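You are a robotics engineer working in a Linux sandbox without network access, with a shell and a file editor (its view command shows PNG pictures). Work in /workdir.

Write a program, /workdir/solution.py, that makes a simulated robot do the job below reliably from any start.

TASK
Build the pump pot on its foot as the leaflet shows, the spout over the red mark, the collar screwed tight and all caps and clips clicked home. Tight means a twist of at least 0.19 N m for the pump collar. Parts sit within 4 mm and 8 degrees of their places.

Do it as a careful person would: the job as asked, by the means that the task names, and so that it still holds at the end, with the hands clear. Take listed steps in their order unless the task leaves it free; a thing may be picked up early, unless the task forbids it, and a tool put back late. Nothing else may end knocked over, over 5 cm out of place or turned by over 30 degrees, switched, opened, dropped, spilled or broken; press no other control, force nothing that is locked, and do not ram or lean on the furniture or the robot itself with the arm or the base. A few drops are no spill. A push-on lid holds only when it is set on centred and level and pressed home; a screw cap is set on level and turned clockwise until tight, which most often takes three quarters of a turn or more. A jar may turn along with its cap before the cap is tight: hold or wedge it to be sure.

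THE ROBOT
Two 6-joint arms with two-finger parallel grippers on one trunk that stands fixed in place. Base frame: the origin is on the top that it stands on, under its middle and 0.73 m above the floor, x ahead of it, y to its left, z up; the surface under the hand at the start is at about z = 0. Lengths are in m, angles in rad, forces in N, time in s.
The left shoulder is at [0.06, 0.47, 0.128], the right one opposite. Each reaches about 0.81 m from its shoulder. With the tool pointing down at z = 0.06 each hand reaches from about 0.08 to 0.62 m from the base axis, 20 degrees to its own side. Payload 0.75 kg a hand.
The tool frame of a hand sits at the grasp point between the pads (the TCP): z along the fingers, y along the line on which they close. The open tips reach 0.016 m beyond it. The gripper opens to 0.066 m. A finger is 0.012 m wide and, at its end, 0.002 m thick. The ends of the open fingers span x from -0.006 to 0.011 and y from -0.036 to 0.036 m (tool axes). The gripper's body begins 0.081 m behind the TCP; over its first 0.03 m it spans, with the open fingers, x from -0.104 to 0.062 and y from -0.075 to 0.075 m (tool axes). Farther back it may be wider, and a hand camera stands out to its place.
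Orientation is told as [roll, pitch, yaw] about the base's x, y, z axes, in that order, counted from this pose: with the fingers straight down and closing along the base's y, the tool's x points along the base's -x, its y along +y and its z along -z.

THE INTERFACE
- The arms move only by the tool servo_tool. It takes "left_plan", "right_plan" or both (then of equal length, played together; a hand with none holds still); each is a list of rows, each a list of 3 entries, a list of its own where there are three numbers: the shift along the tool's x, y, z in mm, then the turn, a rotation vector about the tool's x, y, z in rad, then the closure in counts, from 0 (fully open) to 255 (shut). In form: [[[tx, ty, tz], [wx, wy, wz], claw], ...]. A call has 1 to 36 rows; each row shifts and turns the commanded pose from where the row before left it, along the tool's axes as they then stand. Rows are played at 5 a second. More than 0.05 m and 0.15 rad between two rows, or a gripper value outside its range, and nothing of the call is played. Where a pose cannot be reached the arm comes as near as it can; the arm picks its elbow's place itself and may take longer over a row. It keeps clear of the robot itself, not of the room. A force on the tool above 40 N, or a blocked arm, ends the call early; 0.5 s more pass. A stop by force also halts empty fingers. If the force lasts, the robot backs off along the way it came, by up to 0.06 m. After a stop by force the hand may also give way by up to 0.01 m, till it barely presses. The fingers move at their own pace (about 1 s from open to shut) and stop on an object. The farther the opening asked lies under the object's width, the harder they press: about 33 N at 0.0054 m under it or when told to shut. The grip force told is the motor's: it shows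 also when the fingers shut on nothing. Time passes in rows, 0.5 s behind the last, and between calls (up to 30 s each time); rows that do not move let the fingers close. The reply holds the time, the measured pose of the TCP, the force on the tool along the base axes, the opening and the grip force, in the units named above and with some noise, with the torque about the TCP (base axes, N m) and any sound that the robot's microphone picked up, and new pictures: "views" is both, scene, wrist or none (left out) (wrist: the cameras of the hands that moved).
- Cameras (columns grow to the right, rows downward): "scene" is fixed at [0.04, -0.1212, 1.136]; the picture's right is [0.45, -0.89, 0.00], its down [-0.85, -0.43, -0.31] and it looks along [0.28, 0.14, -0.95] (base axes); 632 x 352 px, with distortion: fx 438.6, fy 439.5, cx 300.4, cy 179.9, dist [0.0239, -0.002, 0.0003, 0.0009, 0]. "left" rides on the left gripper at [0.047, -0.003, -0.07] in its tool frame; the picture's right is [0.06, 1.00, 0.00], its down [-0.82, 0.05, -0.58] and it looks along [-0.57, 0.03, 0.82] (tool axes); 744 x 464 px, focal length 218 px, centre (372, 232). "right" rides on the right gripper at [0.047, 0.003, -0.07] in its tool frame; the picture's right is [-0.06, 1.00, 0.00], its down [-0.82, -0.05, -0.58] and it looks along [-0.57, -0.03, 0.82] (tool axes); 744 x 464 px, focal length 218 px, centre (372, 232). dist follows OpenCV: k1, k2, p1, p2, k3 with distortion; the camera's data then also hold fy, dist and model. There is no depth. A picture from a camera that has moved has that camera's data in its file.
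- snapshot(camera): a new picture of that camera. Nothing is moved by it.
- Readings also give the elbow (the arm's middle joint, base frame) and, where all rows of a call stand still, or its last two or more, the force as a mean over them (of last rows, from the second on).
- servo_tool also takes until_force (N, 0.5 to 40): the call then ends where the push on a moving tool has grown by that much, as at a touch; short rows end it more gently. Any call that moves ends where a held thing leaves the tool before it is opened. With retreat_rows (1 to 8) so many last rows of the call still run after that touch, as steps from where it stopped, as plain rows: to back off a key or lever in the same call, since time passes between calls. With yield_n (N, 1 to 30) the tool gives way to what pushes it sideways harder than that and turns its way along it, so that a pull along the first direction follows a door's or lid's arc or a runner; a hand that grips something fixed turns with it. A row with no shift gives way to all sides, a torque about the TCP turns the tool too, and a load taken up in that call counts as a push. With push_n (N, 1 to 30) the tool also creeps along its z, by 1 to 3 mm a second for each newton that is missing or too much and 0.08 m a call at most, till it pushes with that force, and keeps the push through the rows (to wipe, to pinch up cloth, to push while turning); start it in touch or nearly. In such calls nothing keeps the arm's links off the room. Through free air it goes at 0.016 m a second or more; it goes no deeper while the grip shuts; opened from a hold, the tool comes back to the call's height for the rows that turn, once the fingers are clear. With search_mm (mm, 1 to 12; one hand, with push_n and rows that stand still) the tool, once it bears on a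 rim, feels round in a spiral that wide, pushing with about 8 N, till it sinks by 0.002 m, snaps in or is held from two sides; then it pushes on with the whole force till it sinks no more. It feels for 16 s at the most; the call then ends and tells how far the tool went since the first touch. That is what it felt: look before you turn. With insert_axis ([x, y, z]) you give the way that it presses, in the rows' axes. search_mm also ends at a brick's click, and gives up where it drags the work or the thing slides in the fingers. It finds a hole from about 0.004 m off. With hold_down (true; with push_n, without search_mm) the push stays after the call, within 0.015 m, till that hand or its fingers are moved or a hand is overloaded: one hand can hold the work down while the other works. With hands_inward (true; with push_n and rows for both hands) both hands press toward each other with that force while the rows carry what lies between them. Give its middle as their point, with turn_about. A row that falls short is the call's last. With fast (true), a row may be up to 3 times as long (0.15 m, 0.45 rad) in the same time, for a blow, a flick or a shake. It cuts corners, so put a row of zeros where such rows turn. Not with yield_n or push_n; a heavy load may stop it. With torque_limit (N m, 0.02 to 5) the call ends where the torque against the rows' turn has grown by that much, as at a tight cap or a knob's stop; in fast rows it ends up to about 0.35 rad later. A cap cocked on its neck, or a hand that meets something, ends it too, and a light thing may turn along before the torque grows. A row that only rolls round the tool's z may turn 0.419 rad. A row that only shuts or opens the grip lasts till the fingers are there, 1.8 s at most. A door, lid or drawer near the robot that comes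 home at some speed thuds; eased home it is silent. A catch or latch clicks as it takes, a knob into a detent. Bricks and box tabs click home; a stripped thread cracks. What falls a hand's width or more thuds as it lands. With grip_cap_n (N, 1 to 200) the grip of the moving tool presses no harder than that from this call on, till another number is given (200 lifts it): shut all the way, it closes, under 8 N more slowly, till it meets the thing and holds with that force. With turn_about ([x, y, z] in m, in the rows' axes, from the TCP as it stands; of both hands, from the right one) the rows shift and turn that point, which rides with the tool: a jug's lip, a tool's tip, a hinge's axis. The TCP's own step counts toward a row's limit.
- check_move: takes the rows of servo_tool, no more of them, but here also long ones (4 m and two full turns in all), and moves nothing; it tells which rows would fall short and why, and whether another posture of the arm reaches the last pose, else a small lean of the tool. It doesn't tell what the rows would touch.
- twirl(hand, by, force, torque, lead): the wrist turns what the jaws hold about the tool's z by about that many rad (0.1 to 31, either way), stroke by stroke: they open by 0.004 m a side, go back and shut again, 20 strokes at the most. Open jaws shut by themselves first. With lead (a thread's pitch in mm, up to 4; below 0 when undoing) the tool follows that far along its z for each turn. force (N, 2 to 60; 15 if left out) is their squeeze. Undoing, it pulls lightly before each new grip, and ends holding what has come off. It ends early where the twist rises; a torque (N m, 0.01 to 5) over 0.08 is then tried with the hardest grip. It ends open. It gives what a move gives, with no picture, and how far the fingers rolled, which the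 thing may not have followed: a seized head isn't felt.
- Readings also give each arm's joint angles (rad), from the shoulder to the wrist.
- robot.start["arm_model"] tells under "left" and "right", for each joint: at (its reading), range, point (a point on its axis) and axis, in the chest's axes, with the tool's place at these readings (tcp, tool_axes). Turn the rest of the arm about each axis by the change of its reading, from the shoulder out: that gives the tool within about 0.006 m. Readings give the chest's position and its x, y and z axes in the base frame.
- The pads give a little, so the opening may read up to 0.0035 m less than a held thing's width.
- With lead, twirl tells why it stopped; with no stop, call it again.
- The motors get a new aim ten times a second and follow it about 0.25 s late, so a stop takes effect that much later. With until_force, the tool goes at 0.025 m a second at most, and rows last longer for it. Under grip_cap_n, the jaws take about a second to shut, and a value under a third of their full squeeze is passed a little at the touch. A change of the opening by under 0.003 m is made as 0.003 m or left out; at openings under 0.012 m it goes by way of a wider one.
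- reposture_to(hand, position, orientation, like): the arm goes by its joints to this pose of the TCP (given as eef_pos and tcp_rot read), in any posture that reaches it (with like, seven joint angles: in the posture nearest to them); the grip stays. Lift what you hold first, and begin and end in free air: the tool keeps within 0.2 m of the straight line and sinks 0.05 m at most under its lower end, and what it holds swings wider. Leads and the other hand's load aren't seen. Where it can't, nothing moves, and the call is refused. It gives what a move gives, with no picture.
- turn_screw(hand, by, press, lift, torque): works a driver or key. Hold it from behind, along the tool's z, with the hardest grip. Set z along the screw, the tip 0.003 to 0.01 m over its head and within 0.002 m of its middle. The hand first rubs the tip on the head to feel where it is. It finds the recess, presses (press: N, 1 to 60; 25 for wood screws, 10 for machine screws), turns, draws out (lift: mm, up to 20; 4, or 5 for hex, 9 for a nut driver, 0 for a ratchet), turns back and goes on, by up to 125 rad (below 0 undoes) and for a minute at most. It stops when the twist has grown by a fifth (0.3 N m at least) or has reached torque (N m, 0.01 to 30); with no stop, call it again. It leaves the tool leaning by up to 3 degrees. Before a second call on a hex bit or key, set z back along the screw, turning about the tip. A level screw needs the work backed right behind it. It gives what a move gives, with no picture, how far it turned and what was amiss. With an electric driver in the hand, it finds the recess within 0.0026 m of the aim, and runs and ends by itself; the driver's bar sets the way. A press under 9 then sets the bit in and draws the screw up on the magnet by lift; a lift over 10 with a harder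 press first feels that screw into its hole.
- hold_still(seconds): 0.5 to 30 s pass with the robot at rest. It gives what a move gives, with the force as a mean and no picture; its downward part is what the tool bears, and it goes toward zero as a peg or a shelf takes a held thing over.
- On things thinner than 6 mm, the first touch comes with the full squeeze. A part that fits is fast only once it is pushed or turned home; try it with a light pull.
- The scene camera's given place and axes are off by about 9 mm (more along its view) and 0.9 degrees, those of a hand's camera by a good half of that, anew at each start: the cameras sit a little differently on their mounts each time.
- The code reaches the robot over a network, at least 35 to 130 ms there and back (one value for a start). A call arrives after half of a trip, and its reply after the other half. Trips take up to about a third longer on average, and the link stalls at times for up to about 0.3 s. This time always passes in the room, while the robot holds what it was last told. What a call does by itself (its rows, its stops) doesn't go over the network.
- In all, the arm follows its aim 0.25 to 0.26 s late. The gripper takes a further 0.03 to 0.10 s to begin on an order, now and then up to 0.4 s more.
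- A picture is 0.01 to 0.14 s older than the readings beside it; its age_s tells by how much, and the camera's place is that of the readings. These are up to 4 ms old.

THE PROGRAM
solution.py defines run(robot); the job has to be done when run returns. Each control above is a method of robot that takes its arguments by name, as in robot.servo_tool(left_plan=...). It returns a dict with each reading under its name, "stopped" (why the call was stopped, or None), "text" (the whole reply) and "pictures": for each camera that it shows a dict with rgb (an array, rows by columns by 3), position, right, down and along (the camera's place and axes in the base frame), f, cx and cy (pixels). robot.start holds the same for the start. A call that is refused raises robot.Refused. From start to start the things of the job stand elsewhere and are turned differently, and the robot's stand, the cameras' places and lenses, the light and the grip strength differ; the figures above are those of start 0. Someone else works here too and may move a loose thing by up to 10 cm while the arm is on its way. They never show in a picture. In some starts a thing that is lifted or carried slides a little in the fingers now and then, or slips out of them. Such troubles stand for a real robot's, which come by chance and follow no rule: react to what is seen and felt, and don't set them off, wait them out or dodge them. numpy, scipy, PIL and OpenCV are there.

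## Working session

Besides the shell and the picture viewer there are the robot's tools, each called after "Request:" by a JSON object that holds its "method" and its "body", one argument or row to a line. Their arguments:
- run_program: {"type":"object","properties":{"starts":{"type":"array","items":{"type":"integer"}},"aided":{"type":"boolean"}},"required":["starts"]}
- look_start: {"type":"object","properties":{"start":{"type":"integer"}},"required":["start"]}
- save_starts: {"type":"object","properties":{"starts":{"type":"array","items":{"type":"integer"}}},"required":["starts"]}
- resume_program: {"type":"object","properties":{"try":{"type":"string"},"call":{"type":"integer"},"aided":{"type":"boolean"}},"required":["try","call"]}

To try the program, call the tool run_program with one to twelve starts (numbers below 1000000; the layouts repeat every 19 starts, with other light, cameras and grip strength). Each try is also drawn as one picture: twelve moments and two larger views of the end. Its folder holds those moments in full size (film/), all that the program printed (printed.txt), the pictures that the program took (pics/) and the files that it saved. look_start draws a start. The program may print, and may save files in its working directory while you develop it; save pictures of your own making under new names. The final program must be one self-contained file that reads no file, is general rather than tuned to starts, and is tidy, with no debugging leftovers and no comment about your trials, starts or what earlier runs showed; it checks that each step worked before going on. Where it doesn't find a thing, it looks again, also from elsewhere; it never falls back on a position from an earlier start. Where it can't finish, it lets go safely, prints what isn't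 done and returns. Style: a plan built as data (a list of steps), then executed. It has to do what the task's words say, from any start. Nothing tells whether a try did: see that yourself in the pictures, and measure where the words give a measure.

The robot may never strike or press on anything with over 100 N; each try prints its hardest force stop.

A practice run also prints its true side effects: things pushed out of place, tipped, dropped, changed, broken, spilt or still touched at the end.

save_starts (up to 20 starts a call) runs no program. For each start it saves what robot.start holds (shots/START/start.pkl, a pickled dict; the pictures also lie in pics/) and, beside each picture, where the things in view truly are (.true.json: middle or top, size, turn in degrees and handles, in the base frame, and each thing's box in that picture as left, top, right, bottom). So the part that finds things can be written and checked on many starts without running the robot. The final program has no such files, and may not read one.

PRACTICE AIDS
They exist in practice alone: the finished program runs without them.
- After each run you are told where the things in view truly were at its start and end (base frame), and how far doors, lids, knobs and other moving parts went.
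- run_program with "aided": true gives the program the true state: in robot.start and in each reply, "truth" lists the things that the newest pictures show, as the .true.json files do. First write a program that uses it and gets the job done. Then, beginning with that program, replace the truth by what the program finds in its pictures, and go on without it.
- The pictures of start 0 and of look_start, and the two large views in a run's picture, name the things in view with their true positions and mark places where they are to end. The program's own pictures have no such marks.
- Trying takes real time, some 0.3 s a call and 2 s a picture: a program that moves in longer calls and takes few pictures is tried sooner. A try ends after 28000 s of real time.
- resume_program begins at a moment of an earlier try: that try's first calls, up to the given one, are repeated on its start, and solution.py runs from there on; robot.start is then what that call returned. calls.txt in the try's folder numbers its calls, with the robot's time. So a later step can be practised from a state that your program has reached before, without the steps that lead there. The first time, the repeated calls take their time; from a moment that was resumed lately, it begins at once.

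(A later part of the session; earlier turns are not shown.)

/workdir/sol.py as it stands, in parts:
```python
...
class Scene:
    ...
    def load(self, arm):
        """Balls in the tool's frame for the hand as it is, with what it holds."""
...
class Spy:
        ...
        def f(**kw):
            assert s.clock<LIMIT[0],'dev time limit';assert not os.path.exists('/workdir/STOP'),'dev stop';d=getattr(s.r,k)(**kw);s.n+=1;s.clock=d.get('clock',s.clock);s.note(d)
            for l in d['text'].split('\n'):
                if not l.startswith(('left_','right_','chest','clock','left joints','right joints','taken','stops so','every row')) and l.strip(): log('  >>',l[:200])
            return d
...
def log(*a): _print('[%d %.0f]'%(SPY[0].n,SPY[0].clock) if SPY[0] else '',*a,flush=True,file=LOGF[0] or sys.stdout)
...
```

```bash
cd /workdir && sed -n '/===== 18/,$p' runs/032_start0/log.txt | grep -v "] settle\|] jaws" | cut -c1-190 | head -150
```

```text
[1249 1527] ===== 18 fit handle
[1249 1527] next_move handle left w12 cost 1.7 pitch 30 stop None
[1255 1537] fit approach handle  m0.79 c0.90 n241 moved [-0.  -0.  -0.1]° [ 0.8  0.1 -0. ]mm mid [398.6  95.7  71.1] tilt 0.0
[1255 1537] review 
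[1260 1541] fit approach handle  m0.75 c0.91 n268 moved [-0.   0.2 -0. ]° [-0.   0.2 -0. ]mm mid [398.6  95.9  71.1] tilt 0.2
[1270 1551] fit take handle hand m0.69 c0.92 n292 moved [-0.3  1.8  0.2]° [-0.5  0.5 -0.4]mm mid [398.1  97.2 137.9] tilt 1.9
[1270 1551] fit take handle hand m0.69 c0.92 n294 moved [-0.1  2.4  0.1]° [-1.6  0.4 -0.2]mm mid [397.7  96.8 138.3] tilt 2.6
[1273 1560] fit sight handle hand m0.62 c0.94 n296 moved [ 0.2  1.5 -0.1]° [-0.9 -0.  -0.9]mm mid [221.8  23.  256.8] tilt 1.5
[1273 1560] fit sight handle hand m0.62 c0.94 n298 moved [ 0.2  1.6 -0.1]° [-0.8 -0.1 -1.6]mm mid [221.8  23.5 257.4] tilt 1.6
[1273 1560] fit sight shoulder  m0.73 c0.53 n45 moved [ 0.3  0.6 -0.6]° [-0.1  1.8 -0.2]mm mid [269.6  22.4 181. ] tilt 0.4 true [270.  24. 181.] 0 -93.0
[1278 1565] fit sight handle hand m0.61 c0.91 n299 moved [-0.3 -0.1  0.5]° [-0.  -0.2 -0.9]mm mid [270.9  22.7 256.6] tilt 0.9
[1278 1565] fit sight handle hand m0.64 c0.86 n306 moved [-0.1 -1.1  0.5]° [-0.1 -0.3 -4.1]mm mid [270.7  23.4 259.4] tilt 1.2
[1278 1565] fit sight shoulder  m0.78 c0.58 n84 moved [ 0.7  1.6 -0. ]° [1.2 0.8 1.2]mm mid [270.4  23.3 182.4] tilt 1.3 true [270.  24. 181.] 0 -93.0
[1285 1571]    at [-0.9 -1.4 16. ] 0.5° F [-0.1 -0.2  1.3] w12.8
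[1286 1571]    at [-1.  -2.7 15.5] 0.4° F [ 4.3 -6.8  5.7] w12.8
[1287 1572]    at [-0.9 -2.8 15.5] 0.5° F [ 3.1 -6.5  5.7] w12.8
[1288 1573]    at [-1.  -2.6 15.5] 0.5° F [ 1.7 -3.9  3. ] w12.8
[1289 1574]    at [-2.3  0.1 15. ] 0.4° F [ 2.6 -2.2  5.3] w12.8
[1290 1575]    at [-1.9 -0.2 14.5] 0.5° F [-2.5  4.   3.4] w12.8
[1291 1575]    at [-1.1 -2.6 13.7] 0.5° F [-0.2 -0.7 11.7] w12.8
[1292 1576]    at [-1.  -3.1 13.5] 0.6° F [ 1.4 -4.4 16.4] w12.8
[1292 1576] lower 4 [-1.  -3.1 13.5] F [ 1.4 -4.4 16.4]
[1295 1579] fit sight handle hand m0.60 c0.90 n300 moved [0.1 2.3 0. ]° [ 0.5 -0.1 -0.7]mm mid [268.8  27.  253.7] tilt 2.5
[1295 1579] fit sight handle hand m0.64 c0.81 n302 moved [0.  0.7 0. ]° [ 0.3 -0.1 -4.3]mm mid [268.8  27.1 256.8] tilt 0.9
[1295 1579] fit sight shoulder  m0.77 c0.74 n86 moved [-0.   0.4  2. ]° [ 0.7 -0.4 -0.3]mm mid [270.   23.4 180.9] tilt 0.2 true [269.  23. 181.] 0 -93.0
[1299 1583]    at [-0.4 -0.5 15.8] 0.3° F [ 3.4 -6.6  3.9] w12.8
[1300 1584]    at [ 0.  -0.3 15.8] 0.4° F [ 3.  -6.3  5.8] w12.8
[1301 1584]    at [-0.1 -0.7 15.8] 0.5° F [-1.8  2.4  6. ] w12.8
[1302 1585]    at [-0.1 -0.5 15.5] 0.5° F [0.1 0.5 7.9] w12.8
[1302 1585] lower 4 [-0.1 -0.5 15.5] F [0.1 0.5 7.9]
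[1309 1591]    at [ 0.4 -0.6 15.8] 0.2° F [ 3.6 -5.5  3.8] w12.8
[1310 1592]    at [ 0.5 -1.  15.8] 0.4° F [ 4.4 -5.9  5.7] w12.8
[1311 1592]    at [ 0.4 -0.9 15.9] 0.5° F [ 2.7 -3.2  3.2] w12.8
[1312 1593]    at [-0.  -0.2 15.5] 0.6° F [ 1.1 -1.9  8.2] w12.8
[1312 1593] lower 4 [-0.  -0.2 15.5] F [ 1.1 -1.9  8.2]
[1318 1598]    at [-0.7  1.  17.9] 0.1° F [ 2.2 -5.5  2.9] w12.8
[1319 1599]    at [ 0.2  0.1 17.4] 0.3° F [ 4.  -5.4  3.3] w12.8
[1320 1600]    at [ 0.5  0.2 15.6] 0.3° F [ 4.2 -6.1  4.1] w12.8
[1321 1600]    at [ 0.4  0.1 15.6] 0.5° F [ 4.  -6.9  4.7] w12.8
[1322 1601]    at [ 0.4  0.2 15.6] 0.5° F [-1.1  2.2  3.4] w12.8
[1323 1602]    at [ 0.4  0.1 15.6] 0.5° F [ 0.6 -1.4  9.6] w12.8
[1323 1602] lower 4 [ 0.4  0.1 15.6] F [ 0.6 -1.4  9.6]
[1330 1608]    at [ 0.5 -0.5 18.3] 0.3° F [ 1.2 -1.9  2.8] w12.8
[1331 1609]    at [ 0.8 -1.1 17.6] 0.3° F [ 1.  -0.6  1.7] w12.8
[1332 1609]    at [ 0.5 -1.5 15.1] 0.3° F [ 1.4 -3.   7.8] w12.8
[1333 1610]    at [ 0.7 -3.1 14. ] 0.6° F [ 2.5 -4.6 11.2] w12.8
[1334 1611]    at [ 1.  -3.9 13.9] 0.9° F [ 2.9 -4.5 12.1] w12.8
[1334 1611] lower 4 [ 1.  -3.9 13.9] F [ 2.9 -4.5 12.1]
[1338 1614]    at [ 0.7 -0.5 16.8] 0.3° F [ 3.3 -6.7  3. ] w12.8
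[1339 1615]    at [ 1.4 -0.9 15.4] 0.5° F [ 4.1 -5.9  2.8] w12.8
[1340 1616]    at [ 0.8 -0.9 14.4] 0.5° F [ 3.7 -5.8  3.2] w12.8
[1341 1617]    at [ 0.9 -0.5 13.9] 0.6° F [ 2.9 -4.5  2.9] w12.8
[1342 1617]    at [-0.4  1.1 13.2] 0.3° F [-1.9  2.3  3.4] w12.8
[1343 1618]    at [ 0.1  0.5 13.3] 0.4° F [-2.2  2.6  5.6] w12.8
[1344 1619]    at [ 0.3 -0.3 13.5] 0.4° F [-0.2  1.2  7.7] w12.8
[1344 1619] lower 4 [ 0.3 -0.3 13.5] F [-0.2  1.2  7.7]
[1347 1622] fit sight handle hand m0.59 c0.86 n300 moved [-0.   1.3 -0.2]° [ 0.7  0.2 -0.8]mm mid [270.   25.6 255.3] tilt 1.5
[1347 1622] fit sight handle hand m0.61 c0.80 n302 moved [ 0.1  1.4 -0. ]° [ 0.9 -0.  -2.8]mm mid [269.7  27.  256.8] tilt 1.6
[1347 1622] fit sight shoulder  m0.74 c0.58 n50 moved [-0.1  1.1 -0. ]° [-0.2  0.2  1.2]mm mid [269.6  23.6 182.4] tilt 0.5 true [270.  23. 181.] 0 -93.0
[1351 1626]    at [-0.9 -0.5 18. ] 0.4° F [ 2.9 -6.2  2.4] w12.8
[1352 1626]    at [ 0.2 -0.1 15.3] 0.3° F [ 4.  -6.   3.2] w12.8
[1353 1627]    at [ 0.1  0.4 14.8] 0.6° F [ 4.9 -6.1  4.4] w12.8
[1354 1628]    at [-0.9  0.7 14.8] 0.6° F [-2.4  2.6  2.1] w12.8
[1355 1629]    at [-0.9  1.3 14.4] 0.4° F [-2.9  5.2  2. ] w12.8
[1356 1630]    at [-0.9  1.4 14. ] 0.2° F [-0.9  2.3  4.8] w12.8
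[1357 1630]    at [-1.   0.6 13.9] 0.3° F [-1.8  3.4  5.5] w12.8
[1358 1631]    at [-0.3 -0.8 14. ] 0.4° F [ 0.3 -1.1  8.7] w12.8
[1358 1631] lower 4 [-0.3 -0.8 14. ] F [ 0.3 -1.1  8.7]
[1359 1632]    at [ 0.  -2.  14.2] 0.7° F [ 1.  -1.1  6.8] w12.8
[1360 1633]    at [-0.3 -1.6 13.8] 0.7° F [ 1.3 -0.9  8.7] w12.8
[1361 1633]    at [-0.2 -1.6 13.8] 0.7° F [ 0.4 -2.2 11. ] w12.8
[1362 1634]    at [-0.4 -1.5 13.8] 0.6° F [-0.7 -0.2 11.2] w12.8
[1363 1635]    at [-0.9 -0.7 13.8] 0.5° F [ 0.  -0.7 16.7] w12.8
[1364 1636]    at [-1.1 -0.7 13.8] 0.5° F [ 1.3 -1.4 20.6] w12.8
[1365 1636]    at [-1.3 -0.3 13.7] 0.4° F [-0.1  0.7 21.5] w12.8
[1366 1637]    at [-1.4  0.1 13.7] 0.3° F [-0.5 -0.3 26.5] w12.8
[1367 1638]    at [-1.7  0.6 13.7] 0.2° F [-1.7  0.5 27.5] w12.8
[1368 1639]    at [-1.4  0.6 13.7] 0.3° F [ 1.8 -2.5 33.5] w12.8
[1368 1639] lower 27 [-1.4  0.6 13.7] F [ 1.8 -2.5 33.5]
[1372 1642]    at [ 0.6 -0.2 17.2] 0.3° F [ 0.3 -0.4  1.1] w12.8
[1373 1643]    at [ 1.3 -1.2 13.8] 0.5° F [ 0.9 -1.7  7.4] w12.8
[1374 1644]    at [ 0.8  0.5 13.8] 0.4° F [ 4.8 -5.9  3.4] w12.8
[1375 1645]    at [ 1.1 -0.3 13.5] 0.5° F [1.8 0.4 6. ] w12.8
[1376 1646]    at [ 0.5 -0.3 13. ] 0.5° F [-1.5  1.6  6.8] w12.8
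[1376 1646] lower 4 [ 0.5 -0.3 13. ] F [-1.5  1.6  6.8]
[1383 1651]    at [ 0.4  0.7 18.3] 0.3° F [ 3.5 -5.7  3.3] w12.8
[1384 1652]    at [ 0.8 -0.6 17. ] 0.4° F [ 2.9 -6.1  3.2] w12.8
[1385 1653]    at [ 0.9  0.1 14. ] 0.3° F [ 3.4 -6.1  3.9] w12.8
[1386 1654]    at [ 1.1 -0.1 14.2] 0.6° F [ 2.1 -5.2  4.8] w12.8
[1387 1654]    at [ 0.2  0.4 13.8] 0.4° F [-1.6  2.   4.8] w12.8
[1388 1655]    at [-0.5  0.4 13.1] 0.3° F [-2.5  4.7  5.7] w12.8
[1389 1656]    at [-0.2 -0.8 13.3] 0.5° F [0.1 0.8 9.2] w12.8
[1389 1656] lower 4 [-0.2 -0.8 13.3] F [0.1 0.8 9.2]
[1393 1660]    at [ 0.1  0.3 14.7] 0.3° F [ 1.3 -1.4  2.4] w12.8
[1394 1660]    at [-0.1 -0.1 14.3] 0.6° F [ 3.3 -6.2  4.7] w12.8
[1395 1661]    at [-0.5 -0.1 13.8] 0.4° F [-1.6  1.8  2.3] w12.8
[1396 1662]    at [-0.7  0.1 13.8] 0.4° F [ 0.4  1.1 11. ] w12.8
[1396 1662] lower 4 [-0.7  0.1 13.8] F [ 0.4  1.1 11. ]
[1403 1668]    at [ 0.3 -0.9 15.4] 0.1° F [ 3.8 -5.8  2.6] w12.8
[1404 1668]    at [ 0.1 -0.6 13.9] 0.3° F [ 4.2 -6.   3.8] w12.8
[1405 1669]    at [-0.2 -0.3 13.9] 0.6° F [ 3.4 -6.2  5. ] w12.8
[1406 1670]    at [ 0.1 -0.1 13.8] 0.4° F [-3.3  5.2 -1. ] w12.8
[1407 1671]    at [-0.3  0.1 13.7] 0.4° F [-3.9  3.7  2.4] w12.8
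[1408 1672]    at [ 0.1 -1.6 13.1] 0.6° F [ 1.3 -1.2 11.3] w12.8
[1408 1672] lower 4 [ 0.1 -1.6 13.1] F [ 1.3 -1.2 11.3]
[1411 1674] fit sight handle hand m0.62 c0.90 n302 moved [-0.   2.2 -0.1]° [0.2 0.1 0.8]mm mid [269.5  26.7 254. ] tilt 2.5
[1411 1674] fit sight handle hand m0.62 c0.90 n297 moved [ 0.1  1.9 -0.2]° [0.5 0.1 1.1]mm mid [269.4  26.5 253.5] tilt 2.2
[1411 1674] fit sight shoulder  m0.78 c0.60 n38 moved [-0.6 -0.6 -0. ]° [-1.1 -1.8 -1.1]mm mid [267.7  21.8 180.1] tilt 1.3 true [269.  24. 181.] 0 -94.0
[1416 1679]    at [ 0.5  0.2 17.2] 0.2° F [ 3.  -5.7  3.9] w12.8
[1417 1680]    at [ 0.4  0.5 14.8] 0.2° F [ 4.2 -6.5  3.5] w12.8
[1418 1681]    at [-0.1 -0.1 15.2] 0.6° F [ 3.4 -4.3  2.7] w12.8
[1419 1682]    at [-2.4  0.6 14.6] 0.5° F [-3.   4.1 -0.6] w12.8
[1420 1682]    at [-2.2  0.9 14.5] 0.3° F [-1.4  1.2  5.3] w12.8
[1421 1683]    at [-1.8  0.5 14.6] 0.3° F [-0.7  1.8  5. ] w12.8
[1422 1684]    at [-1.1 -0.4 14.6] 0.4° F [-1.3  1.4  7. ] w12.8
[1422 1684] lower 4 [-1.1 -0.4 14.6] F [-1.3  1.4  7. ]
[1426 1688]    at [ 0.6  0.8 14.2] 0.4° F [ 1.8 -1.4  3.8] w12.8
[1427 1688]    at [ 0.7 -2.7 13. ] 0.5° F [ 3.6 -4.8 12.1] w12.8
[1428 1689]    at [ 0.8 -3.9 13.2] 0.8° F [ 2.5 -3.2 12.2] w12.8
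[1428 1689] lower 4 [ 0.8 -3.9 13.2] F [ 2.5 -3.2 12.2]
[1434 1694]    at [ 0.8 -0.8 19.3] 0.4° F [ 3.6 -5.2  3.1] w12.8
[1435 1695]    at [ 1.2 -0.8 18.9] 0.5° F [ 4.2 -5.6  2.8] w12.8
[1436 1696]    at [ 1.2 -0.7 18.9] 0.5° F [ 1.4 -4.1  0.1] w12.8
[1437 1696]    at [ 1.1 -0.6 18.9] 0.5° F [ 2.8 -4.7  3.1] w12.8
[1438 1697]    at [ 1.1 -0.5 18.8] 0.5° F [ 2.8 -4.6  2.1] w12.8
[1439 1698]    at [ 0.4  0.3 17.2] 0.3° F [ 3.5 -4.6  2.9] w12.8
[1440 1699]    at [-1.7 -0.3 15.8] 0.3° F [ 2.7 -4.2  3.5] w12.8
[1441 1700]    at [-1.6 -0.7 15.3] 0.4° F [ 2.4 -4.8  3. ] w12.8
[1442 1700]    at [-0.5  0.1 13. ] 0.1° F [ 4.  -6.   4.2] w12.8
[1443 1701]    at [-0.5 -0.2 12.8] 0.4° F [ 1.7 -4.5  3.2] w12.8
[1444 1702]    at [-0.6 -0.4 12.6] 0.4° F [-0.3  0.5 10.1] w12.8
[1444 1702] lower 4 [-0.6 -0.4 12.6] F [-0.3  0.5 10.1]
[1451 1708]    at [-1.3 -0.2 13.9] 0.1° F [ 2.8 -6.   3.2] w12.8
[1452 1709]    at [-1.1 -0.8 13.5] 0.3° F [ 3.1 -5.8  4.3] w12.8
[1453 1710]    at [-1.  -2.  13.3] 0.6° F [ 3.5 -5.6  4.7] w12.8
[1454 1710]    at [-1.8 -0.1 13. ] 0.6° F [-1.8  1.7  3.7] w12.8
[1455 1711]    at [-1.8 -0.1 13. ] 0.5° F [-1.6  3.   6.2] w12.8
[1456 1712]    at [-2.1  0.1 13. ] 0.5° F [-1.3  3.2  6.7] w12.8
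[1456 1712] lower 4 [-2.1  0.1 13. ] F [-1.3  3.2  6.7]
[1458 1714] !! fit handle: the handle does not go into its place
[1476 1760] fit sight handle hand m0.61 c0.85 n300 moved [-0.4  1.9 -0.3]° [ 0.6  0.3 -0.8]mm mid [219.   26.5 258.6] tilt 1.7
[1476 1760] fit sight handle hand m0.62 c0.85 n304 moved [-0.3  1.7 -0.4]° [ 0.9  0.3 -1.4]mm mid [218.9  26.9 258.8] tilt 1.4
[1476 1760] fit sight shoulder  m0.87 c0.24 n10 moved [-0.2  0.5 -0. ]° [ 0.3 -0.  -0.3]mm mid [269.4  22.4 180.9] tilt 0.1 true [269.  23. 181.] 0 -94.0
[1481 1765] fit sight handle hand m0.62 c0.89 n305 moved [-0.1  0.3  0.2]° [-0.4 -0.1 -0.3]mm mid [270.5  22.  256.6] tilt 0.5
[1481 1765] fit sight handle hand m0.62 c0.89 n304 moved [-0.1  0.2  0.2]° [-0.4 -0.1 -0.3]mm mid [270.5  22.  256.6] tilt 0.5
[1481 1765] fit sight shoulder  m0.77 c0.49 n19 moved [-0.2 -0.1  0. ]° [-0.6 -0.5 -0.7]mm mid [268.6  21.9 180.5] tilt 0.6 true [269.  23. 181.] 0 -94.0
[1486 1769]    at [ 1.   0.4 16.2] 0.2° F [ 3.1 -3.3  0.3] w12.8
[1487 1770]    at [ 0.4  0.2 15.6] 0.6° F [ 4.3 -4.3  4.2] w12.8
[1488 1771]    at [-1.4  0.  15.3] 0.4° F [ 1.4 -2.7  7.5] w12.8
[1488 1771] lower 4 [-1.4  0.  15.3] F [ 1.4 -2.7  7.5]
```

```bash
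cd /workdir && ls runs/032_start0/fits | grep jpg | awk -F_ '$1>1270' | head -30; python - <<'E'
import glob,cv2,numpy as np
fs=[f for f in sorted(glob.glob('runs/032_start0/fits/*.jpg')) if int(f.split('/')[-1][:4])>1270][:20]
ims=[cv2.resize(cv2.imread(f),(300,300)) for f in fs]
cv2.imwrite('v/a.png',np.vstack([np.hstack(ims[i:i+5]) for i in range(0,20,5)]))
E
```

```text
1273_207_handle.jpg
1273_208_handle.jpg
1273_209_shoulder.jpg
1278_210_handle.jpg
1278_211_handle.jpg
1278_212_shoulder.jpg
1295_213_handle.jpg
1295_214_handle.jpg
1295_215_shoulder.jpg
1347_216_handle.jpg
1347_217_handle.jpg
1347_218_shoulder.jpg
1411_219_handle.jpg
1411_220_handle.jpg
1411_221_shoulder.jpg
1476_222_handle.jpg
1476_223_handle.jpg
1476_224_shoulder.jpg
1481_225_handle.jpg
1481_226_handle.jpg
1481_227_shoulder.jpg
1491_228_handle.jpg
1491_229_handle.jpg
1491_230_shoulder.jpg
1538_231_handle.jpg
1538_232_handle.jpg
1538_233_shoulder.jpg
1600_234_handle.jpg
1600_235_handle.jpg
1600_236_shoulder.jpg
```

```bash
cd /workdir && python - <<'E'
import glob,cv2,numpy as np,pickle
ims=[]
for f in ['1278_211_handle','1295_214_handle']:
    d=pickle.load(open('runs/032_start0/fits/%s.pkl'%f,'rb'))
    im=cv2.imread('runs/032_start0/fits/v%s.png'%d[2][0]['tag'])[...,::-1]
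    ims.append(cv2.resize(im[60:400,200:560],None,fx=2.2,fy=2.2,interpolation=cv2.INTER_CUBIC))
cv2.imwrite('v/a.png',(255*(np.hstack(ims)/255.)**.7).astype('uint8'))
E
```

```text
(no output)
```

View /workdir/v/a.png

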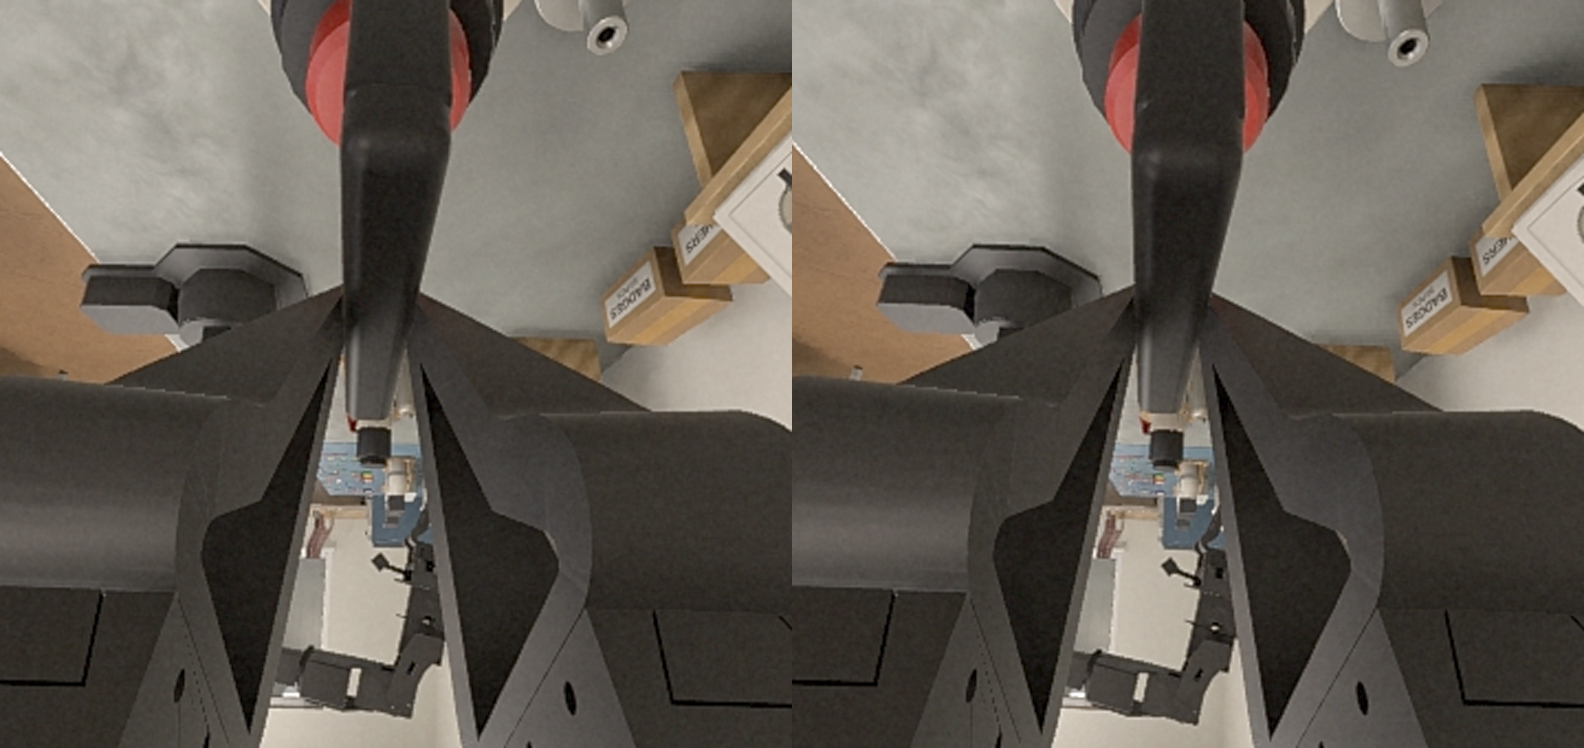

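```bash
cd /workdir && ./lg 032_start2 "===== 9" | grep -v review | cut -c1-170 | head -90
```

```text
[691 891] ===== 9 fit shoulder
[691 891] next_move shoulder right w56 cost 2.4 pitch 45 stop None
[697 901] fit approach shoulder  m0.64 c0.78 n840 moved [ 0.1 -0.2  0.5]° [0.7 0.7 0.4]mm mid [ 242.3 -256.2   41.5] tilt 0.2 true [ 240. -255.   41.] 0 169.0
[701 905] fit approach shoulder  m0.62 c0.75 n954 moved [ 0.2 -0.1 -0.2]° [-0.2 -0.2  0.1]mm mid [ 242.1 -256.4   41.6] tilt 0.4 true [ 240. -255.   41.] 0 169.0
[711 916] fit take shoulder hand m0.57 c0.72 n914 moved [-0.5  0.3  0.2]° [-0.2  0.6 -0.9]mm mid [ 241.  -260.1   89.5] tilt 0.4 true [ 239. -259.   88.] 1 169.0
[711 916] fit take shoulder hand m0.57 c0.72 n912 moved [-0.5  0.3  0.2]° [-0.2  0.6 -0.9]mm mid [ 241.  -260.    89.5] tilt 0.4 true [ 239. -259.   88.] 1 169.0
[711 916] fit take shoulder hand m0.14 c0.48 n857 moved [-1.4 -7.4 -0.8]° [ 1.2 -0.1 -1.3]mm mid [ 251.3 -248.8   96.7] tilt 41.7 true [ 239. -259.   88.] 1 169.0
[711 916] fit take shoulder hand m0.57 c0.72 n915 moved [-0.5 23.2  0.1]° [-0.2  0.6 -0.9]mm mid [ 241.  -260.    89.5] tilt 0.4 true [ 239. -259.   88.] 1 169.0
[711 916] fit take shoulder hand m0.57 c0.72 n913 moved [-0.5 11.7  0.2]° [-0.2  0.6 -0.9]mm mid [ 241.  -260.1   89.5] tilt 0.4 true [ 239. -259.   88.] 1 169.0
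[711 916] fit take shoulder hand m0.57 c0.72 n913 moved [ -0.5 -11.2   0.3]° [-0.2  0.6 -0.9]mm mid [ 241.  -260.1   89.5] tilt 0.4 true [ 239. -259.   88.] 1 169.0
[711 916] fit take shoulder hand m0.31 c0.66 n959 moved [-1.3 -7.5 -2.4]° [-1.4  0.2  7.1]mm mid [ 233.4 -268.    83.9] tilt 15.7 true [ 239. -259.   88.] 1 169.0
[711 916] fit take shoulder hand m0.20 c0.54 n833 moved [ 4.4 -3.9  0.4]° [-0.1 -0.5  2.7]mm mid [ 233.9 -272.9   90.6] tilt 30.9 true [ 239. -259.   88.] 1 169.0
[716 929] fit sight shoulder hand m0.56 c0.69 n901 moved [ 0.1  0.1 -0. ]° [-0.6 -0.   0.1]mm mid [253.4  96.1 224. ] tilt 1.6 true [253.  98. 224.] 1 -13.0
[716 929] fit sight shoulder hand m0.54 c0.78 n959 moved [-0.  -0.3  0.2]° [-1.   0.2  2. ]mm mid [254.1  96.6 222.3] tilt 1.6 true [253.  98. 224.] 1 -13.0
[716 929] fit sight shoulder hand m0.18 c0.48 n878 moved [ 0.9  0.3 -2.6]° [ 1.9  0.  -1.3]mm mid [245.7  86.5 231.1] tilt 34.6 true [253.  98. 224.] 1 -13.0
[716 929] fit sight shoulder hand m0.57 c0.71 n902 moved [ 1.2 23.1 -0.8]° [-0.6 -0.   0.2]mm mid [253.4  96.1 224. ] tilt 1.6 true [253.  98. 224.] 1 -13.0
[716 929] fit sight shoulder hand m0.50 c0.74 n997 moved [-0.2 10.1  0.1]° [-0.4  0.   1.8]mm mid [253.9  96.6 223. ] tilt 2.4 true [253.  98. 224.] 1 -13.0
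[716 929] fit sight shoulder hand m0.54 c0.78 n954 moved [ -0.  -11.7   0.2]° [-1.   0.2  2. ]mm mid [254.1  96.5 222.3] tilt 1.6 true [253.  98. 224.] 1 -13.0
[716 929] fit sight shoulder hand m0.30 c0.82 n950 moved [-1.7 -7.9  0.3]° [-0.9  0.3  4.7]mm mid [260.2 102.  221.2] tilt 14.9 true [253.  98. 224.] 1 -13.0
[716 929] fit sight shoulder hand m0.19 c0.54 n898 moved [-1.6  1.1  1. ]° [2.7 0.1 2.5]mm mid [265.8 108.6 228.5] tilt 35.3 true [253.  98. 224.] 1 -13.0
[716 929] fit sight steel jacket  m0.00 c0.00 n0 moved [ 0.  0. -0.]° [0. 0. 0.]mm mid [254.8  95.5  85.5] tilt 0.0 true [256.  97.  86.] 0 135.0
[723 937] fit sight shoulder hand m0.56 c0.72 n901 moved [-0. -0. -0.]° [-0.1  0.   0.2]mm mid [256.9  94.4 207.1] tilt 0.7 true [256.  97. 207.] 1 -13.0
[723 937] fit sight shoulder hand m0.53 c0.75 n962 moved [-0.1 -0.5  0.1]° [0.  0.  0.7]mm mid [257.1  94.6 206.7] tilt 0.7 true [256.  97. 207.] 1 -13.0
[723 937] fit sight shoulder hand m0.19 c0.44 n869 moved [ 0.9 -2.9 -0.1]° [ 1.7 -0.  -3.3]mm mid [246.2  83.3 216. ] tilt 37.1 true [256.  97. 207.] 1 -13.0
[723 937] fit sight shoulder hand m0.53 c0.75 n968 moved [-0.  22.4  0. ]° [0.  0.  0.7]mm mid [257.1  94.6 206.7] tilt 0.6 true [256.  97. 207.] 1 -13.0
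[723 937] fit sight shoulder hand m0.52 c0.76 n994 moved [-0.3  9.9  0.1]° [0.2 0.  1.8]mm mid [257.4  94.9 206.1] tilt 1.5 true [256.  97. 207.] 1 -13.0
[723 937] fit sight shoulder hand m0.53 c0.75 n979 moved [ -0.1 -12.    0.1]° [0.  0.1 0.7]mm mid [257.1  94.6 206.8] tilt 0.7 true [256.  97. 207.] 1 -13.0
[723 937] fit sight shoulder hand m0.20 c0.66 n946 moved [ 0.  -2.2  1.5]° [0. 1. 5.]mm mid [265.6 102.7 204.9] tilt 21.0 true [256.  97. 207.] 1 -13.0
[723 937] fit sight shoulder hand m0.17 c0.55 n899 moved [0.6 1.3 0.2]° [ 3.2 -0.2  1.8]mm mid [268.4 107.6 212.2] tilt 35.9 true [256.  97. 207.] 1 -13.0
[723 937] fit sight steel jacket  m0.00 c0.00 n0 moved [ 0.  0. -0.]° [0. 0. 0.]mm mid [254.8  95.5  85.5] tilt 0.0 true [256.  97.  86.] 0 135.0
[735 949] lower 4 [1.4 0.8 1.6] F [0.2 2.3 8.4]
[743 956]   >> heard: snap, snap
[743 956] lower 30 [ 1.7 -1.1 -1. ] F [ 0.5  3.4 23. ]
[747 960] == checkpoint 9 TRUE [255.  97. 181.]
[747 960] ===== 10 fit riser tube
[747 960] next_move riser tube left w47 cost 2.9 pitch 60 stop None
[755 980] fit approach riser tube  m0.81 c0.74 n220 moved [-0.1 -0.3  0.4]° [0.9 0.6 0.2]mm mid [ 178.4 -103.7   14.5] tilt 79.9 true [ 177. -102.   15.] 81 -110.0
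[760 985] fit approach riser tube  m0.83 c0.78 n238 moved [-0.  -0.1  0. ]° [0.  0.2 0.1]mm mid [ 178.4 -103.5   14.6] tilt 80.0 true [ 177. -102.   15.] 81 -110.0
[772 996] fit take riser tube hand m0.89 c0.73 n234 moved [ 0.1 -0.5  0.1]° [ 0.8  0.4 -0.9]mm mid [176.4 -97.   52.2] tilt 80.2 true [175. -96.  51.] 80 -110.0
[772 996] fit take riser tube hand m0.89 c0.73 n234 moved [ 0.1 -0.5  0.2]° [ 0.8  0.4 -1. ]mm mid [176.4 -97.   52.3] tilt 80.3 true [175. -96.  51.] 80 -110.0
[775 1005] fit sight riser tube hand m0.91 c0.65 n234 moved [0.1 0.1 0.1]° [0. 0. 0.]mm mid [254.5  94.6 316.3] tilt 2.2 true [253.  95. 316.] 2 -42.0
[775 1005] fit sight riser tube hand m0.91 c0.65 n234 moved [0.1 0.1 0.1]° [0. 0. 0.]mm mid [254.5  94.6 316.3] tilt 2.2 true [253.  95. 316.] 2 -42.0
[775 1005] fit sight shoulder  m0.78 c0.91 n473 moved [-0.  -0.1  0.3]° [ 2.  -0.1  0. ]mm mid [256.8  95.4 182.1] tilt 0.1 true [255.  97. 181.] 0 -13.0
[782 1012] fit sight riser tube hand m0.88 c0.79 n232 moved [0.  0.1 0. ]° [-0.  0.  0.]mm mid [258.2  95.3 254.2] tilt 0.6 true [257.  96. 253.] 1 -42.0
[782 1012] fit sight riser tube hand m0.88 c0.80 n232 moved [0.  0.1 0. ]° [-0.   0.   0.1]mm mid [258.2  95.3 254.2] tilt 0.6 true [257.  96. 253.] 1 -42.0
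[782 1012] fit sight shoulder  m0.77 c0.91 n493 moved [ 0.1 -0.1  0.1]° [-0.1  0.3  0.7]mm mid [256.8  95.6 182.8] tilt 0.1 true [255.  97. 181.] 0 -13.0
[811 1036] lower 4 [-1.   0.9 -0.2] F [ 0.6 -0.8  2. ]
[816 1042] fit check_home riser tube  m0.90 c0.64 n44 moved [ 0.3 -0.  -0. ]° [ 0.9 -0.7  0.9]mm mid [257.7  95.  119.4] tilt 0.3 true [256.  96. 119.] 0 -40.0
[816 1042] fit check_home riser tube  m0.92 c0.63 n40 moved [-0.8  0.7  0. ]° [ 1.  -0.2  2.9]mm mid [257.9  95.5 121.4] tilt 1.0 true [256.  96. 119.] 0 -40.0
[816 1042] fit check_home riser tube  m0.93 c0.60 n41 moved [-2.7  2.1 -0. ]° [ 0.7 -0.1 -2.5]mm mid [257.5  95.6 124. ] tilt 3.4 true [256.  96. 119.] 0 -40.0
[816 1042] fit check_home riser tube  m0.60 c0.35 n116 moved [-15.   8.   0.]° [1.1 0.7 7.5]mm mid [257.9  96.3 142. ] tilt 17.0 true [256.  96. 119.] 0 -40.0
[816 1042] fit check_home riser tube  m0.47 c0.54 n125 moved [ 0.6 -1.  -0. ]° [-1.1  0.3 15.5]mm mid [255.7  96.  158. ] tilt 1.1 true [256.  96. 119.] 0 -40.0
[816 1042] fit check_home riser tube  m0.61 c0.30 n145 moved [-5.7  2.2 -0. ]° [ 1.3  2.4 16.1]mm mid [258.1  98.  166.6] tilt 6.1 true [256.  96. 119.] 0 -40.0
[816 1042] fit check_home riser tube  m0.62 c0.30 n143 moved [-7.7  2.3  0. ]° [1.3 0.1 9.1]mm mid [258.1  95.7 167.6] tilt 8.0 true [256.  96. 119.] 0 -40.0
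[816 1042] fit check_home riser tube  m0.66 c0.25 n151 moved [-5.6  2.5 -0. ]° [2.9 3.7 3.2]mm mid [259.8  99.4 169.7] tilt 6.1 true [256.  96. 119.] 0 -40.0
[816 1042] fit check_home riser tube  m0.62 c0.37 n147 moved [-4.2  3.2 -0. ]° [ 0.5  3.5 -6.6]mm mid [257.3  99.2 167.9] tilt 5.3 true [256.  96. 119.] 0 -40.0
[816 1042] fit check_home riser tube  m0.65 c0.29 n149 moved [-6.9  2.   0. ]° [  2.    1.8 -13.7]mm mid [258.9  97.5 168.8] tilt 7.2 true [256.  96. 119.] 0 -40.0
[816 1042] fit check_home riser tube  m0.18 c0.38 n188 moved [ 2.4 -1.2  0. ]° [-0.4  0.2 -0.1]mm mid [256.4  95.9 190.4] tilt 2.7 true [256.  96. 119.] 0 -40.0
[816 1042] fit check_home riser tube  m0.24 c0.41 n194 moved [-8.7 -8.4 -0. ]° [-1.9  0.2 -5.2]mm mid [254.9  95.9 193.3] tilt 12.1 true [256.  96. 119.] 0 -40.0
[816 1042] fit check_home riser tube  m0.23 c0.36 n245 moved [ 2.8 -7.2  0. ]° [-1.3 -2.   4.9]mm mid [255.5  93.7 211.4] tilt 7.7 true [256.  96. 119.] 0 -40.0
[816 1042] fit check_home riser tube  m0.21 c0.36 n240 moved [ 1.1 -2.5 -0. ]° [-1.   0.5 -0.9]mm mid [255.8  96.2 213.6] tilt 2.7 true [256.  96. 119.] 0 -40.0
[816 1042] fit check_home riser tube  m0.24 c0.39 n248 moved [ 2.7 -2.6 -0. ]° [ 1.9 -0.9 -6.2]mm mid [258.7  94.8 216.3] tilt 3.7 true [256.  96. 119.] 0 -40.0
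[816 1042] fit check_home riser tube  m0.19 c0.39 n282 moved [ 1.9 -0.3  0. ]° [-0.1 -0.1  0.6]mm mid [256.7  95.6 231.1] tilt 1.9 true [256.  96. 119.] 0 -40.0
[816 1042] fit check_home riser tube  m0.20 c0.36 n274 moved [ 6.2 -1.4 -0. ]° [0.5 0.2 0.1]mm mid [257.3  95.9 238.6] tilt 6.3 true [256.  96. 119.] 0 -40.0
[816 1042] == checkpoint 10 TRUE [256.  96. 119.]
[816 1042] ===== 11 fit spout
[816 1042] next_move spout right w53 cost 2.7 pitch 38 stop [124.3 -54.2]
[822 1057] fit approach spout  m0.78 c0.84 n126 moved [-0.5 -0.5 -0.3]° [ 0.1  0.4 -0.3]mm mid [  77.  -253.9    7.4] tilt 91.0 true [  75. -252.    7.] 90 -42.0
[827 1062] fit approach spout  m0.77 c0.79 n162 moved [-0.3 -0.2 -1. ]° [0.9 0.  0. ]mm mid [  77.9 -253.8    7.4] tilt 91.2 true [  75. -252.    7.] 90 -42.0
[841 1075] fit take spout hand m0.72 c0.75 n196 moved [-0.6  1.4 -0.6]° [0.6 0.1 0.2]mm mid [  76.4 -256.    55.1] tilt 90.0 true [  74. -254.   54.] 90 -170.0
[841 1075] fit take spout hand m0.73 c0.75 n196 moved [-0.9  1.5 -0.7]° [0.6 0.1 0.3]mm mid [  76.4 -256.    55.1] tilt 89.9 true [  74. -254.   54.] 90 -170.0
[844 1084] fit put_down spout hand m0.79 c0.90 n195 moved [-0.5  0.4 -0.3]° [ 0.1 -0.  -0. ]mm mid [126.8 -50.3  52.1] tilt 2.3 true [125. -48.  53.] 2 -48.0
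[844 1084] fit put_down spout hand m0.79 c0.90 n195 moved [-0.7  0.4 -0.4]° [ 0.1 -0.  -0. ]mm mid [126.8 -50.3  52.1] tilt 2.5 true [125. -48.  53.] 2 -48.0
[854 1093] lower 3 [2.5 2.8 0.2] F [ 1.1 -2.   8.3]
[859 1098] fit put_down spout  m0.83 c0.88 n126 moved [-1.  -0.6 -0.4]° [-0.8  1.4 -0. ]mm mid [126.3 -50.4   9.2] tilt 1.2 true [125. -49.  10.] 0 -48.0
[859 1098] next_move spout left w13 cost 1.3 pitch 15 stop None
[867 1116] fit approach spout  m0.87 c0.84 n133 moved [-0.2  0.5 -0.1]° [-1.  -0.7  0.1]mm mid [125.3 -51.2   9.3] tilt 1.2 true [125. -49.  10.] 0 -48.0
[872 1120] fit approach spout  m0.85 c0.85 n134 moved [0.1 0.3 0.1]° [ 0.4 -0.1 -0.1]mm mid [125.7 -51.3   9.2] tilt 1.1 true [125. -49.  10.] 0 -48.0
[883 1130] fit take spout hand m0.85 c0.90 n156 moved [-0.4 -0.7 -0.3]° [ 0.   0.2 -0.2]mm mid [123.8 -49.4  49.8] tilt 1.3 true [123. -47.  50.] 1 -48.0
[883 1130] fit take spout hand m0.91 c0.88 n118 moved [ 0.6  4.4 -0.4]° [ 0.1  0.1 -0.3]mm mid [124.2 -48.9  50.6] tilt 3.9 true [123. -47.  50.] 1 -48.0
[886 1136] fit sight spout hand m0.90 c0.80 n104 moved [-0.1  0.5  0.2]° [ 0.4  0.1 -0.4]mm mid [240.2  40.3 202.1] tilt 0.4 true [238.  43. 203.] 1 -14.0
[886 1136] fit sight spout hand m0.90 c0.77 n106 moved [-1.4  1.4  0.7]° [-1.9 -0.2  1.6]mm mid [239.4  37.8 200.9] tilt 2.0 true [238.  43. 203.] 1 -14.0
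[886 1136] fit sight shoulder  m0.61 c0.65 n209 moved [-0.3 -0.4  0.3]° [ 0.  -0.3  0.6]mm mid [256.9  95.4 182.7] tilt 0.5 true [256.  97. 181.] 0 -13.0
[895 1144] lower 4 [ 0.6 -2.7  8.6] F [ 3.3 -6.5 13.9]
[898 1147] fit sight spout hand m0.90 c0.73 n76 moved [ 1.1 -1.4  0.2]° [-0.2  0.2  0.1]mm mid [243.5  41.2 193.5] tilt 1.9 true [241.  44. 194.] 2 -13.0
[898 1147] fit sight spout hand m0.90 c0.73 n73 moved [ 1.2 -1.3  0.2]° [-0.6  0.3  0.9]mm mid [243.4  40.6 193. ] tilt 1.9 true [241.  44. 194.] 2 -13.0
[898 1147] fit sight shoulder  m0.49 c0.79 n157 moved [-0.   0.7 -0.1]° [ 0.   0.6 -0.3]mm mid [257.2  95.7 181.8] tilt 0.7 true [256.  98. 181.] 0 -13.0
[908 1155] lower 4 [ 0.1 -2.3  0.2] F [-0.7 -0.3  7.5]
[916 1162] lower 27 [-3.5 -2.6 -2.2] F [  2.6 -14.1  33.6]
[922 1167] lower 4 [-2.1 -2.9  6.8] F [ 1.1 -4.5 12.1]
```

```bash
cd /workdir && cat > lg <<'E'
#!/bin/bash
# ./lg RUN from to [a] : short log (calls from..to); a = with 'at' lines
f=runs/$1/log.txt
awk -v a=$2 -v b=$3 '{n=substr($1,2)+0; if(n>=a&&n<=b) print}' $f | grep -v "] settle\|] jaws\|] review $" | { [ -n "$4" ] && cat || grep -v "   at "; } | awk '{k=$1 $3 $4 $5; if($3=="fit"&&k==p) next; p=k; print}' | sed -e 's/  */ /g' -e 's/\[ /[/g' -e 's/ fit / /' | cut -c1-160
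E
./lg 032_start2 886 1000 a | head -90
```

```text
[886 1136] sight spout hand m0.90 c0.80 n104 moved [-0.1 0.5 0.2]° [0.4 0.1 -0.4]mm mid [240.2 40.3 202.1] tilt 0.4 true [238. 43. 203.] 1 -14.0
[886 1136] sight shoulder m0.61 c0.65 n209 moved [-0.3 -0.4 0.3]° [0. -0.3 0.6]mm mid [256.9 95.4 182.7] tilt 0.5 true [256. 97. 181.] 0 -13.0
[892 1142] at [1.7 -1.1 13.1] 0.4° F [0.8 -3. 3.6] w12.7
[893 1142] at [1.9 -1.2 11.5] 0.4° F [0.6 -2.7 2.7] w12.7
[894 1143] at [0.6 -2.2 8.9] 0.6° F [2.7 -4.5 8.3] w12.7
[895 1144] at [0.6 -2.7 8.6] 0.7° F [3.3 -6.5 13.9] w12.7
[895 1144] lower 4 [0.6 -2.7 8.6] F [3.3 -6.5 13.9]
[898 1147] sight spout hand m0.90 c0.73 n76 moved [1.1 -1.4 0.2]° [-0.2 0.2 0.1]mm mid [243.5 41.2 193.5] tilt 1.9 true [241. 44. 194.] 2 -13.0
[898 1147] sight shoulder m0.49 c0.79 n157 moved [-0. 0.7 -0.1]° [0. 0.6 -0.3]mm mid [257.2 95.7 181.8] tilt 0.7 true [256. 98. 181.] 0 -13.0
[902 1150] at [0.6 0.6 12.8] 0.2° F [1.2 -2.2 2.7] w12.7
[903 1151] at [-0.6 0.3 9.8] 0.3° F [2.6 -2.6 3. ] w12.7
[904 1152] at [-0.3 0. 7.1] 0.3° F [1.1 -2.2 3.1] w12.7
[905 1153] at [-0.3 0.2 3.5] 0.4° F [1.1 -2.6 3.4] w12.7
[906 1153] at [0. 0.1 1.3] 0.4° F [0. -3.1 5.3] w12.7
[907 1154] at [0.2 -1.7 0.4] 0.5° F [1. -3.1 9.2] w12.7
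[908 1155] at [0.1 -2.3 0.2] 0.6° F [-0.7 -0.3 7.5] w12.7
[908 1155] lower 4 [0.1 -2.3 0.2] F [-0.7 -0.3 7.5]
[909 1156] at [-0.3 -2.4 -0.8] 0.5° F [1.2 -4.9 8. ] w12.7
[910 1157] at [-0.8 -2.9 -1.1] 0.5° F [2.5 -5. 12.4] w12.7
[911 1157] at [-1.5 -3.4 -1.3] 0.6° F [0.7 -5.3 14.3] w12.7
[912 1158] at [-1.7 -3.5 -1.4] 0.9° F [2.5 -7.5 19.7] w12.7
[913 1159] at [-1.9 -2.3 -1.2] 0.8° F [1.9 -9.1 21.5] w12.7
[914 1160] at [-2.5 -2.1 -1.3] 0.7° F [3. -10. 25.1] w12.7
[915 1161] at [-3.1 -2.3 -1.5] 0.7° F [3.3 -10.9 28.2] w12.7
[916 1162] at [-3.5 -2.6 -2.2] 0.7° F [2.6 -14.1 33.6] w13.0
[916 1162] lower 27 [-3.5 -2.6 -2.2] F [2.6 -14.1 33.6]
[920 1165] at [-0.5 -0.6 10.2] 0.2° F [0.7 -1.9 3.1] w12.7
[921 1166] at [-1.9 -1. 7.2] 0.3° F [1.5 -2.4 4.7] w12.7
[922 1167] at [-2.1 -2.9 6.8] 0.7° F [1.1 -4.5 12.1] w12.7
[922 1167] lower 4 [-2.1 -2.9 6.8] F [1.1 -4.5 12.1]
[926 1170] at [0.8 -0.7 11.9] 0.3° F [3. -6.7 3. ] w12.7
[927 1171] at [0.1 -0.6 11.1] 0.3° F [3.4 -7. 2.1] w12.7
[928 1172] at [0.2 -0.8 9.8] 0.3° F [2.4 -7.4 2.8] w12.7
[929 1173] at [-0.7 -0.6 7.9] 0.2° F [3.3 -7.8 2.7] w12.7
[930 1173] at [-1. -0.2 5.3] 0.2° F [4. -6.6 2.4] w12.7
[931 1174] at [-1. 0.2 2.2] 0.3° F [-0.2 -0.4 2.4] w12.7
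[932 1175] at [-0.4 -0.1 -1.3] 0.3° F [-0.5 -1.7 4. ] w12.7
[933 1176] at [-0.1 -2. -1.8] 0.4° F [0.4 -4.3 8.4] w12.7
[933 1176] lower 4 [-0.1 -2. -1.8] F [0.4 -4.3 8.4]
[934 1177] at [0.3 -3.1 -1.8] 0.7° F [1.1 -7.1 11.5] w12.7
[935 1177] at [-0.4 -3.6 -2.2] 0.8° F [1.5 -5.4 11.7] w12.7
[936 1178] at [-0.6 -3.7 -2.3] 0.9° F [1.6 -6.6 17.6] w12.7
[937 1179] at [-1. -2.5 -2.1] 0.7° F [0.9 -5.6 18.3] w12.7
[938 1180] at [-1.3 -1.8 -1.9] 0.6° F [-1.6 -2.9 20.1] w12.7
[939 1181] at [-1.4 -1.5 -1.7] 0.6° F [-0.7 -3.1 20.9] w12.7
[940 1182] at [-1.4 -1.9 -1.9] 0.7° F [0.8 -7.3 24.3] w12.7
[941 1182] at [-2.3 -3.3 -2.7] 0.8° F [2.9 -11.9 31.6] w12.7
[942 1183] at [-3.8 -2.7 -2.9] 0.8° F [0.9 -10.9 31.5] w12.7
[942 1183] lower 27 [-3.8 -2.7 -2.9] F [0.9 -10.9 31.5]
[946 1187] at [1. -0.8 12.7] 0.4° F [0.3 -2.4 2.5] w12.7
[947 1188] at [0.6 0.2 8.4] 0.2° F [0.7 -2.4 2.2] w12.7
[948 1188] at [0.7 -0.2 6.6] 0.5° F [1. -3.4 5.3] w12.7
[949 1189] at [1. -1.7 6.2] 0.6° F [0.7 -4.1 9.2] w12.7
[949 1189] lower 4 [1. -1.7 6.2] F [0.7 -4.1 9.2]
[955 1194] at [0.9 -0.7 12.6] 0.5° F [2.8 -7.1 2.4] w12.7
[956 1195] at [0.7 -0.1 10.8] 0.3° F [2.8 -7.7 2. ] w12.7
[957 1196] at [1. -0.1 9.4] 0.3° F [3.8 -8. 2.4] w12.7
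[958 1197] at [0.5 -0. 8. ] 0.3° F [2.1 -7.5 1.6] w12.7
[959 1197] at [0.6 -0.2 6.9] 0.4° F [2.6 -7. 3.9] w12.7
[960 1198] at [1. -1.5 6.5] 0.8° F [1.6 -5.2 13.2] w12.7
[960 1198] lower 4 [1. -1.5 6.5] F [1.6 -5.2 13.2]
[963 1201] sight spout hand m0.84 c0.73 n87 moved [-0.3 0.9 -0.2]° [-0.4 0.1 -0.5]mm mid [243. 41.2 197.6] tilt 1.0 true [241. 44. 200.] 8 -12.0
[963 1201] sight shoulder m0.54 c0.61 n171 moved [-0.6 -0.4 -2.5]° [0.1 1.5 0.5]mm mid [256.7 97.2 182.6] tilt 0.7 true [255. 99. 181.] 0 -16.0
[969 1206] at [0. -0.3 13.5] 0.2° F [2.8 -7.3 2.1] w12.7
[970 1207] at [-0.2 -0.1 10.9] 0.2° F [3.5 -7.5 2.6] w12.7
[971 1208] at [-0. 0.3 9.2] 0.2° F [3. -7.8 2.9] w12.7
[972 1209] at [0.3 -0.3 7.8] 0.4° F [0.8 -2.4 3.6] w12.7
[973 1210] at [0.6 -2.2 7.3] 0.9° F [1.9 -6.4 13.4] w12.7
[973 1210] lower 4 [0.6 -2.2 7.3] F [1.9 -6.4 13.4]
[974 1210] at [0.1 -1.8 7.4] 0.8° F [0.7 -4.7 10.7] w12.7
[975 1211] at [-0. -0.9 7.4] 0.7° F [2.2 -4.9 12.5] w12.7
[976 1212] at [-0.2 -0.7 7.4] 0.6° F [1.7 -8.6 16. ] w12.7
[977 1213] at [-0.2 1.8 -1.1] 1.1° F [0.3 -3.9 10.6] w12.7
[978 1214] at [0.2 0.4 -1. ] 0.3° F [2.9 -6.9 5.9] w12.7
[979 1214] at [-0.1 0.7 -0.9] 0.5° F [3.7 -8. 9.8] w12.7
[980 1215] at [-0.2 0.2 -1.1] 0.6° F [-0.6 -0.5 12.9] w12.7
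[981 1216] at [-0.7 0.6 -1.2] 0.4° F [-2.6 0.9 13.8] w12.7
[982 1217] at [-0.8 0.6 -1.3] 0.3° F [1.5 -5.3 17.9] w12.7
[983 1218] at [-1.1 0.4 -1.4] 0.4° F [-0.9 -3.2 18.7] w12.7
[984 1218] at [-1.6 0.1 -1.9] 0.3° F [-3.2 0.7 19.6] w12.7
[985 1219] at [-1.6 -1.1 -2.1] 0.4° F [-2.1 -2.2 21.2] w12.7
[986 1220] at [-2.2 -1. -2.2] 0.6° F [-1.9 -3.9 27.4] w12.7
[987 1221] at [-2.1 -1.1 -2.3] 0.5° F [-0.8 -8.2 32.3] w12.7
[987 1221] lower 27 [-2.1 -1.1 -2.3] F [-0.8 -8.2 32.3]
[993 1226] at [0.5 0.7 13.7] 0.2° F [1.1 -2.5 2.6] w12.7
[994 1227] at [0.4 0.3 13.2] 0.2° F [0.6 -0.6 3.1] w12.7
[995 1228] at [0.6 -0.5 11.8] 0.2° F [0.3 -3.3 2.9] w12.7
[996 1229] at [0.4 -0.7 9.6] 0.2° F [0.4 -3.2 2.6] w12.7
[997 1230] at [0.6 -0.8 7.5] 0.2° F [0. -2.7 3.5] w12.7
[998 1230] at [0.6 -2. 6.8] 0.6° F [2.6 -5.4 10.9] w12.7
```

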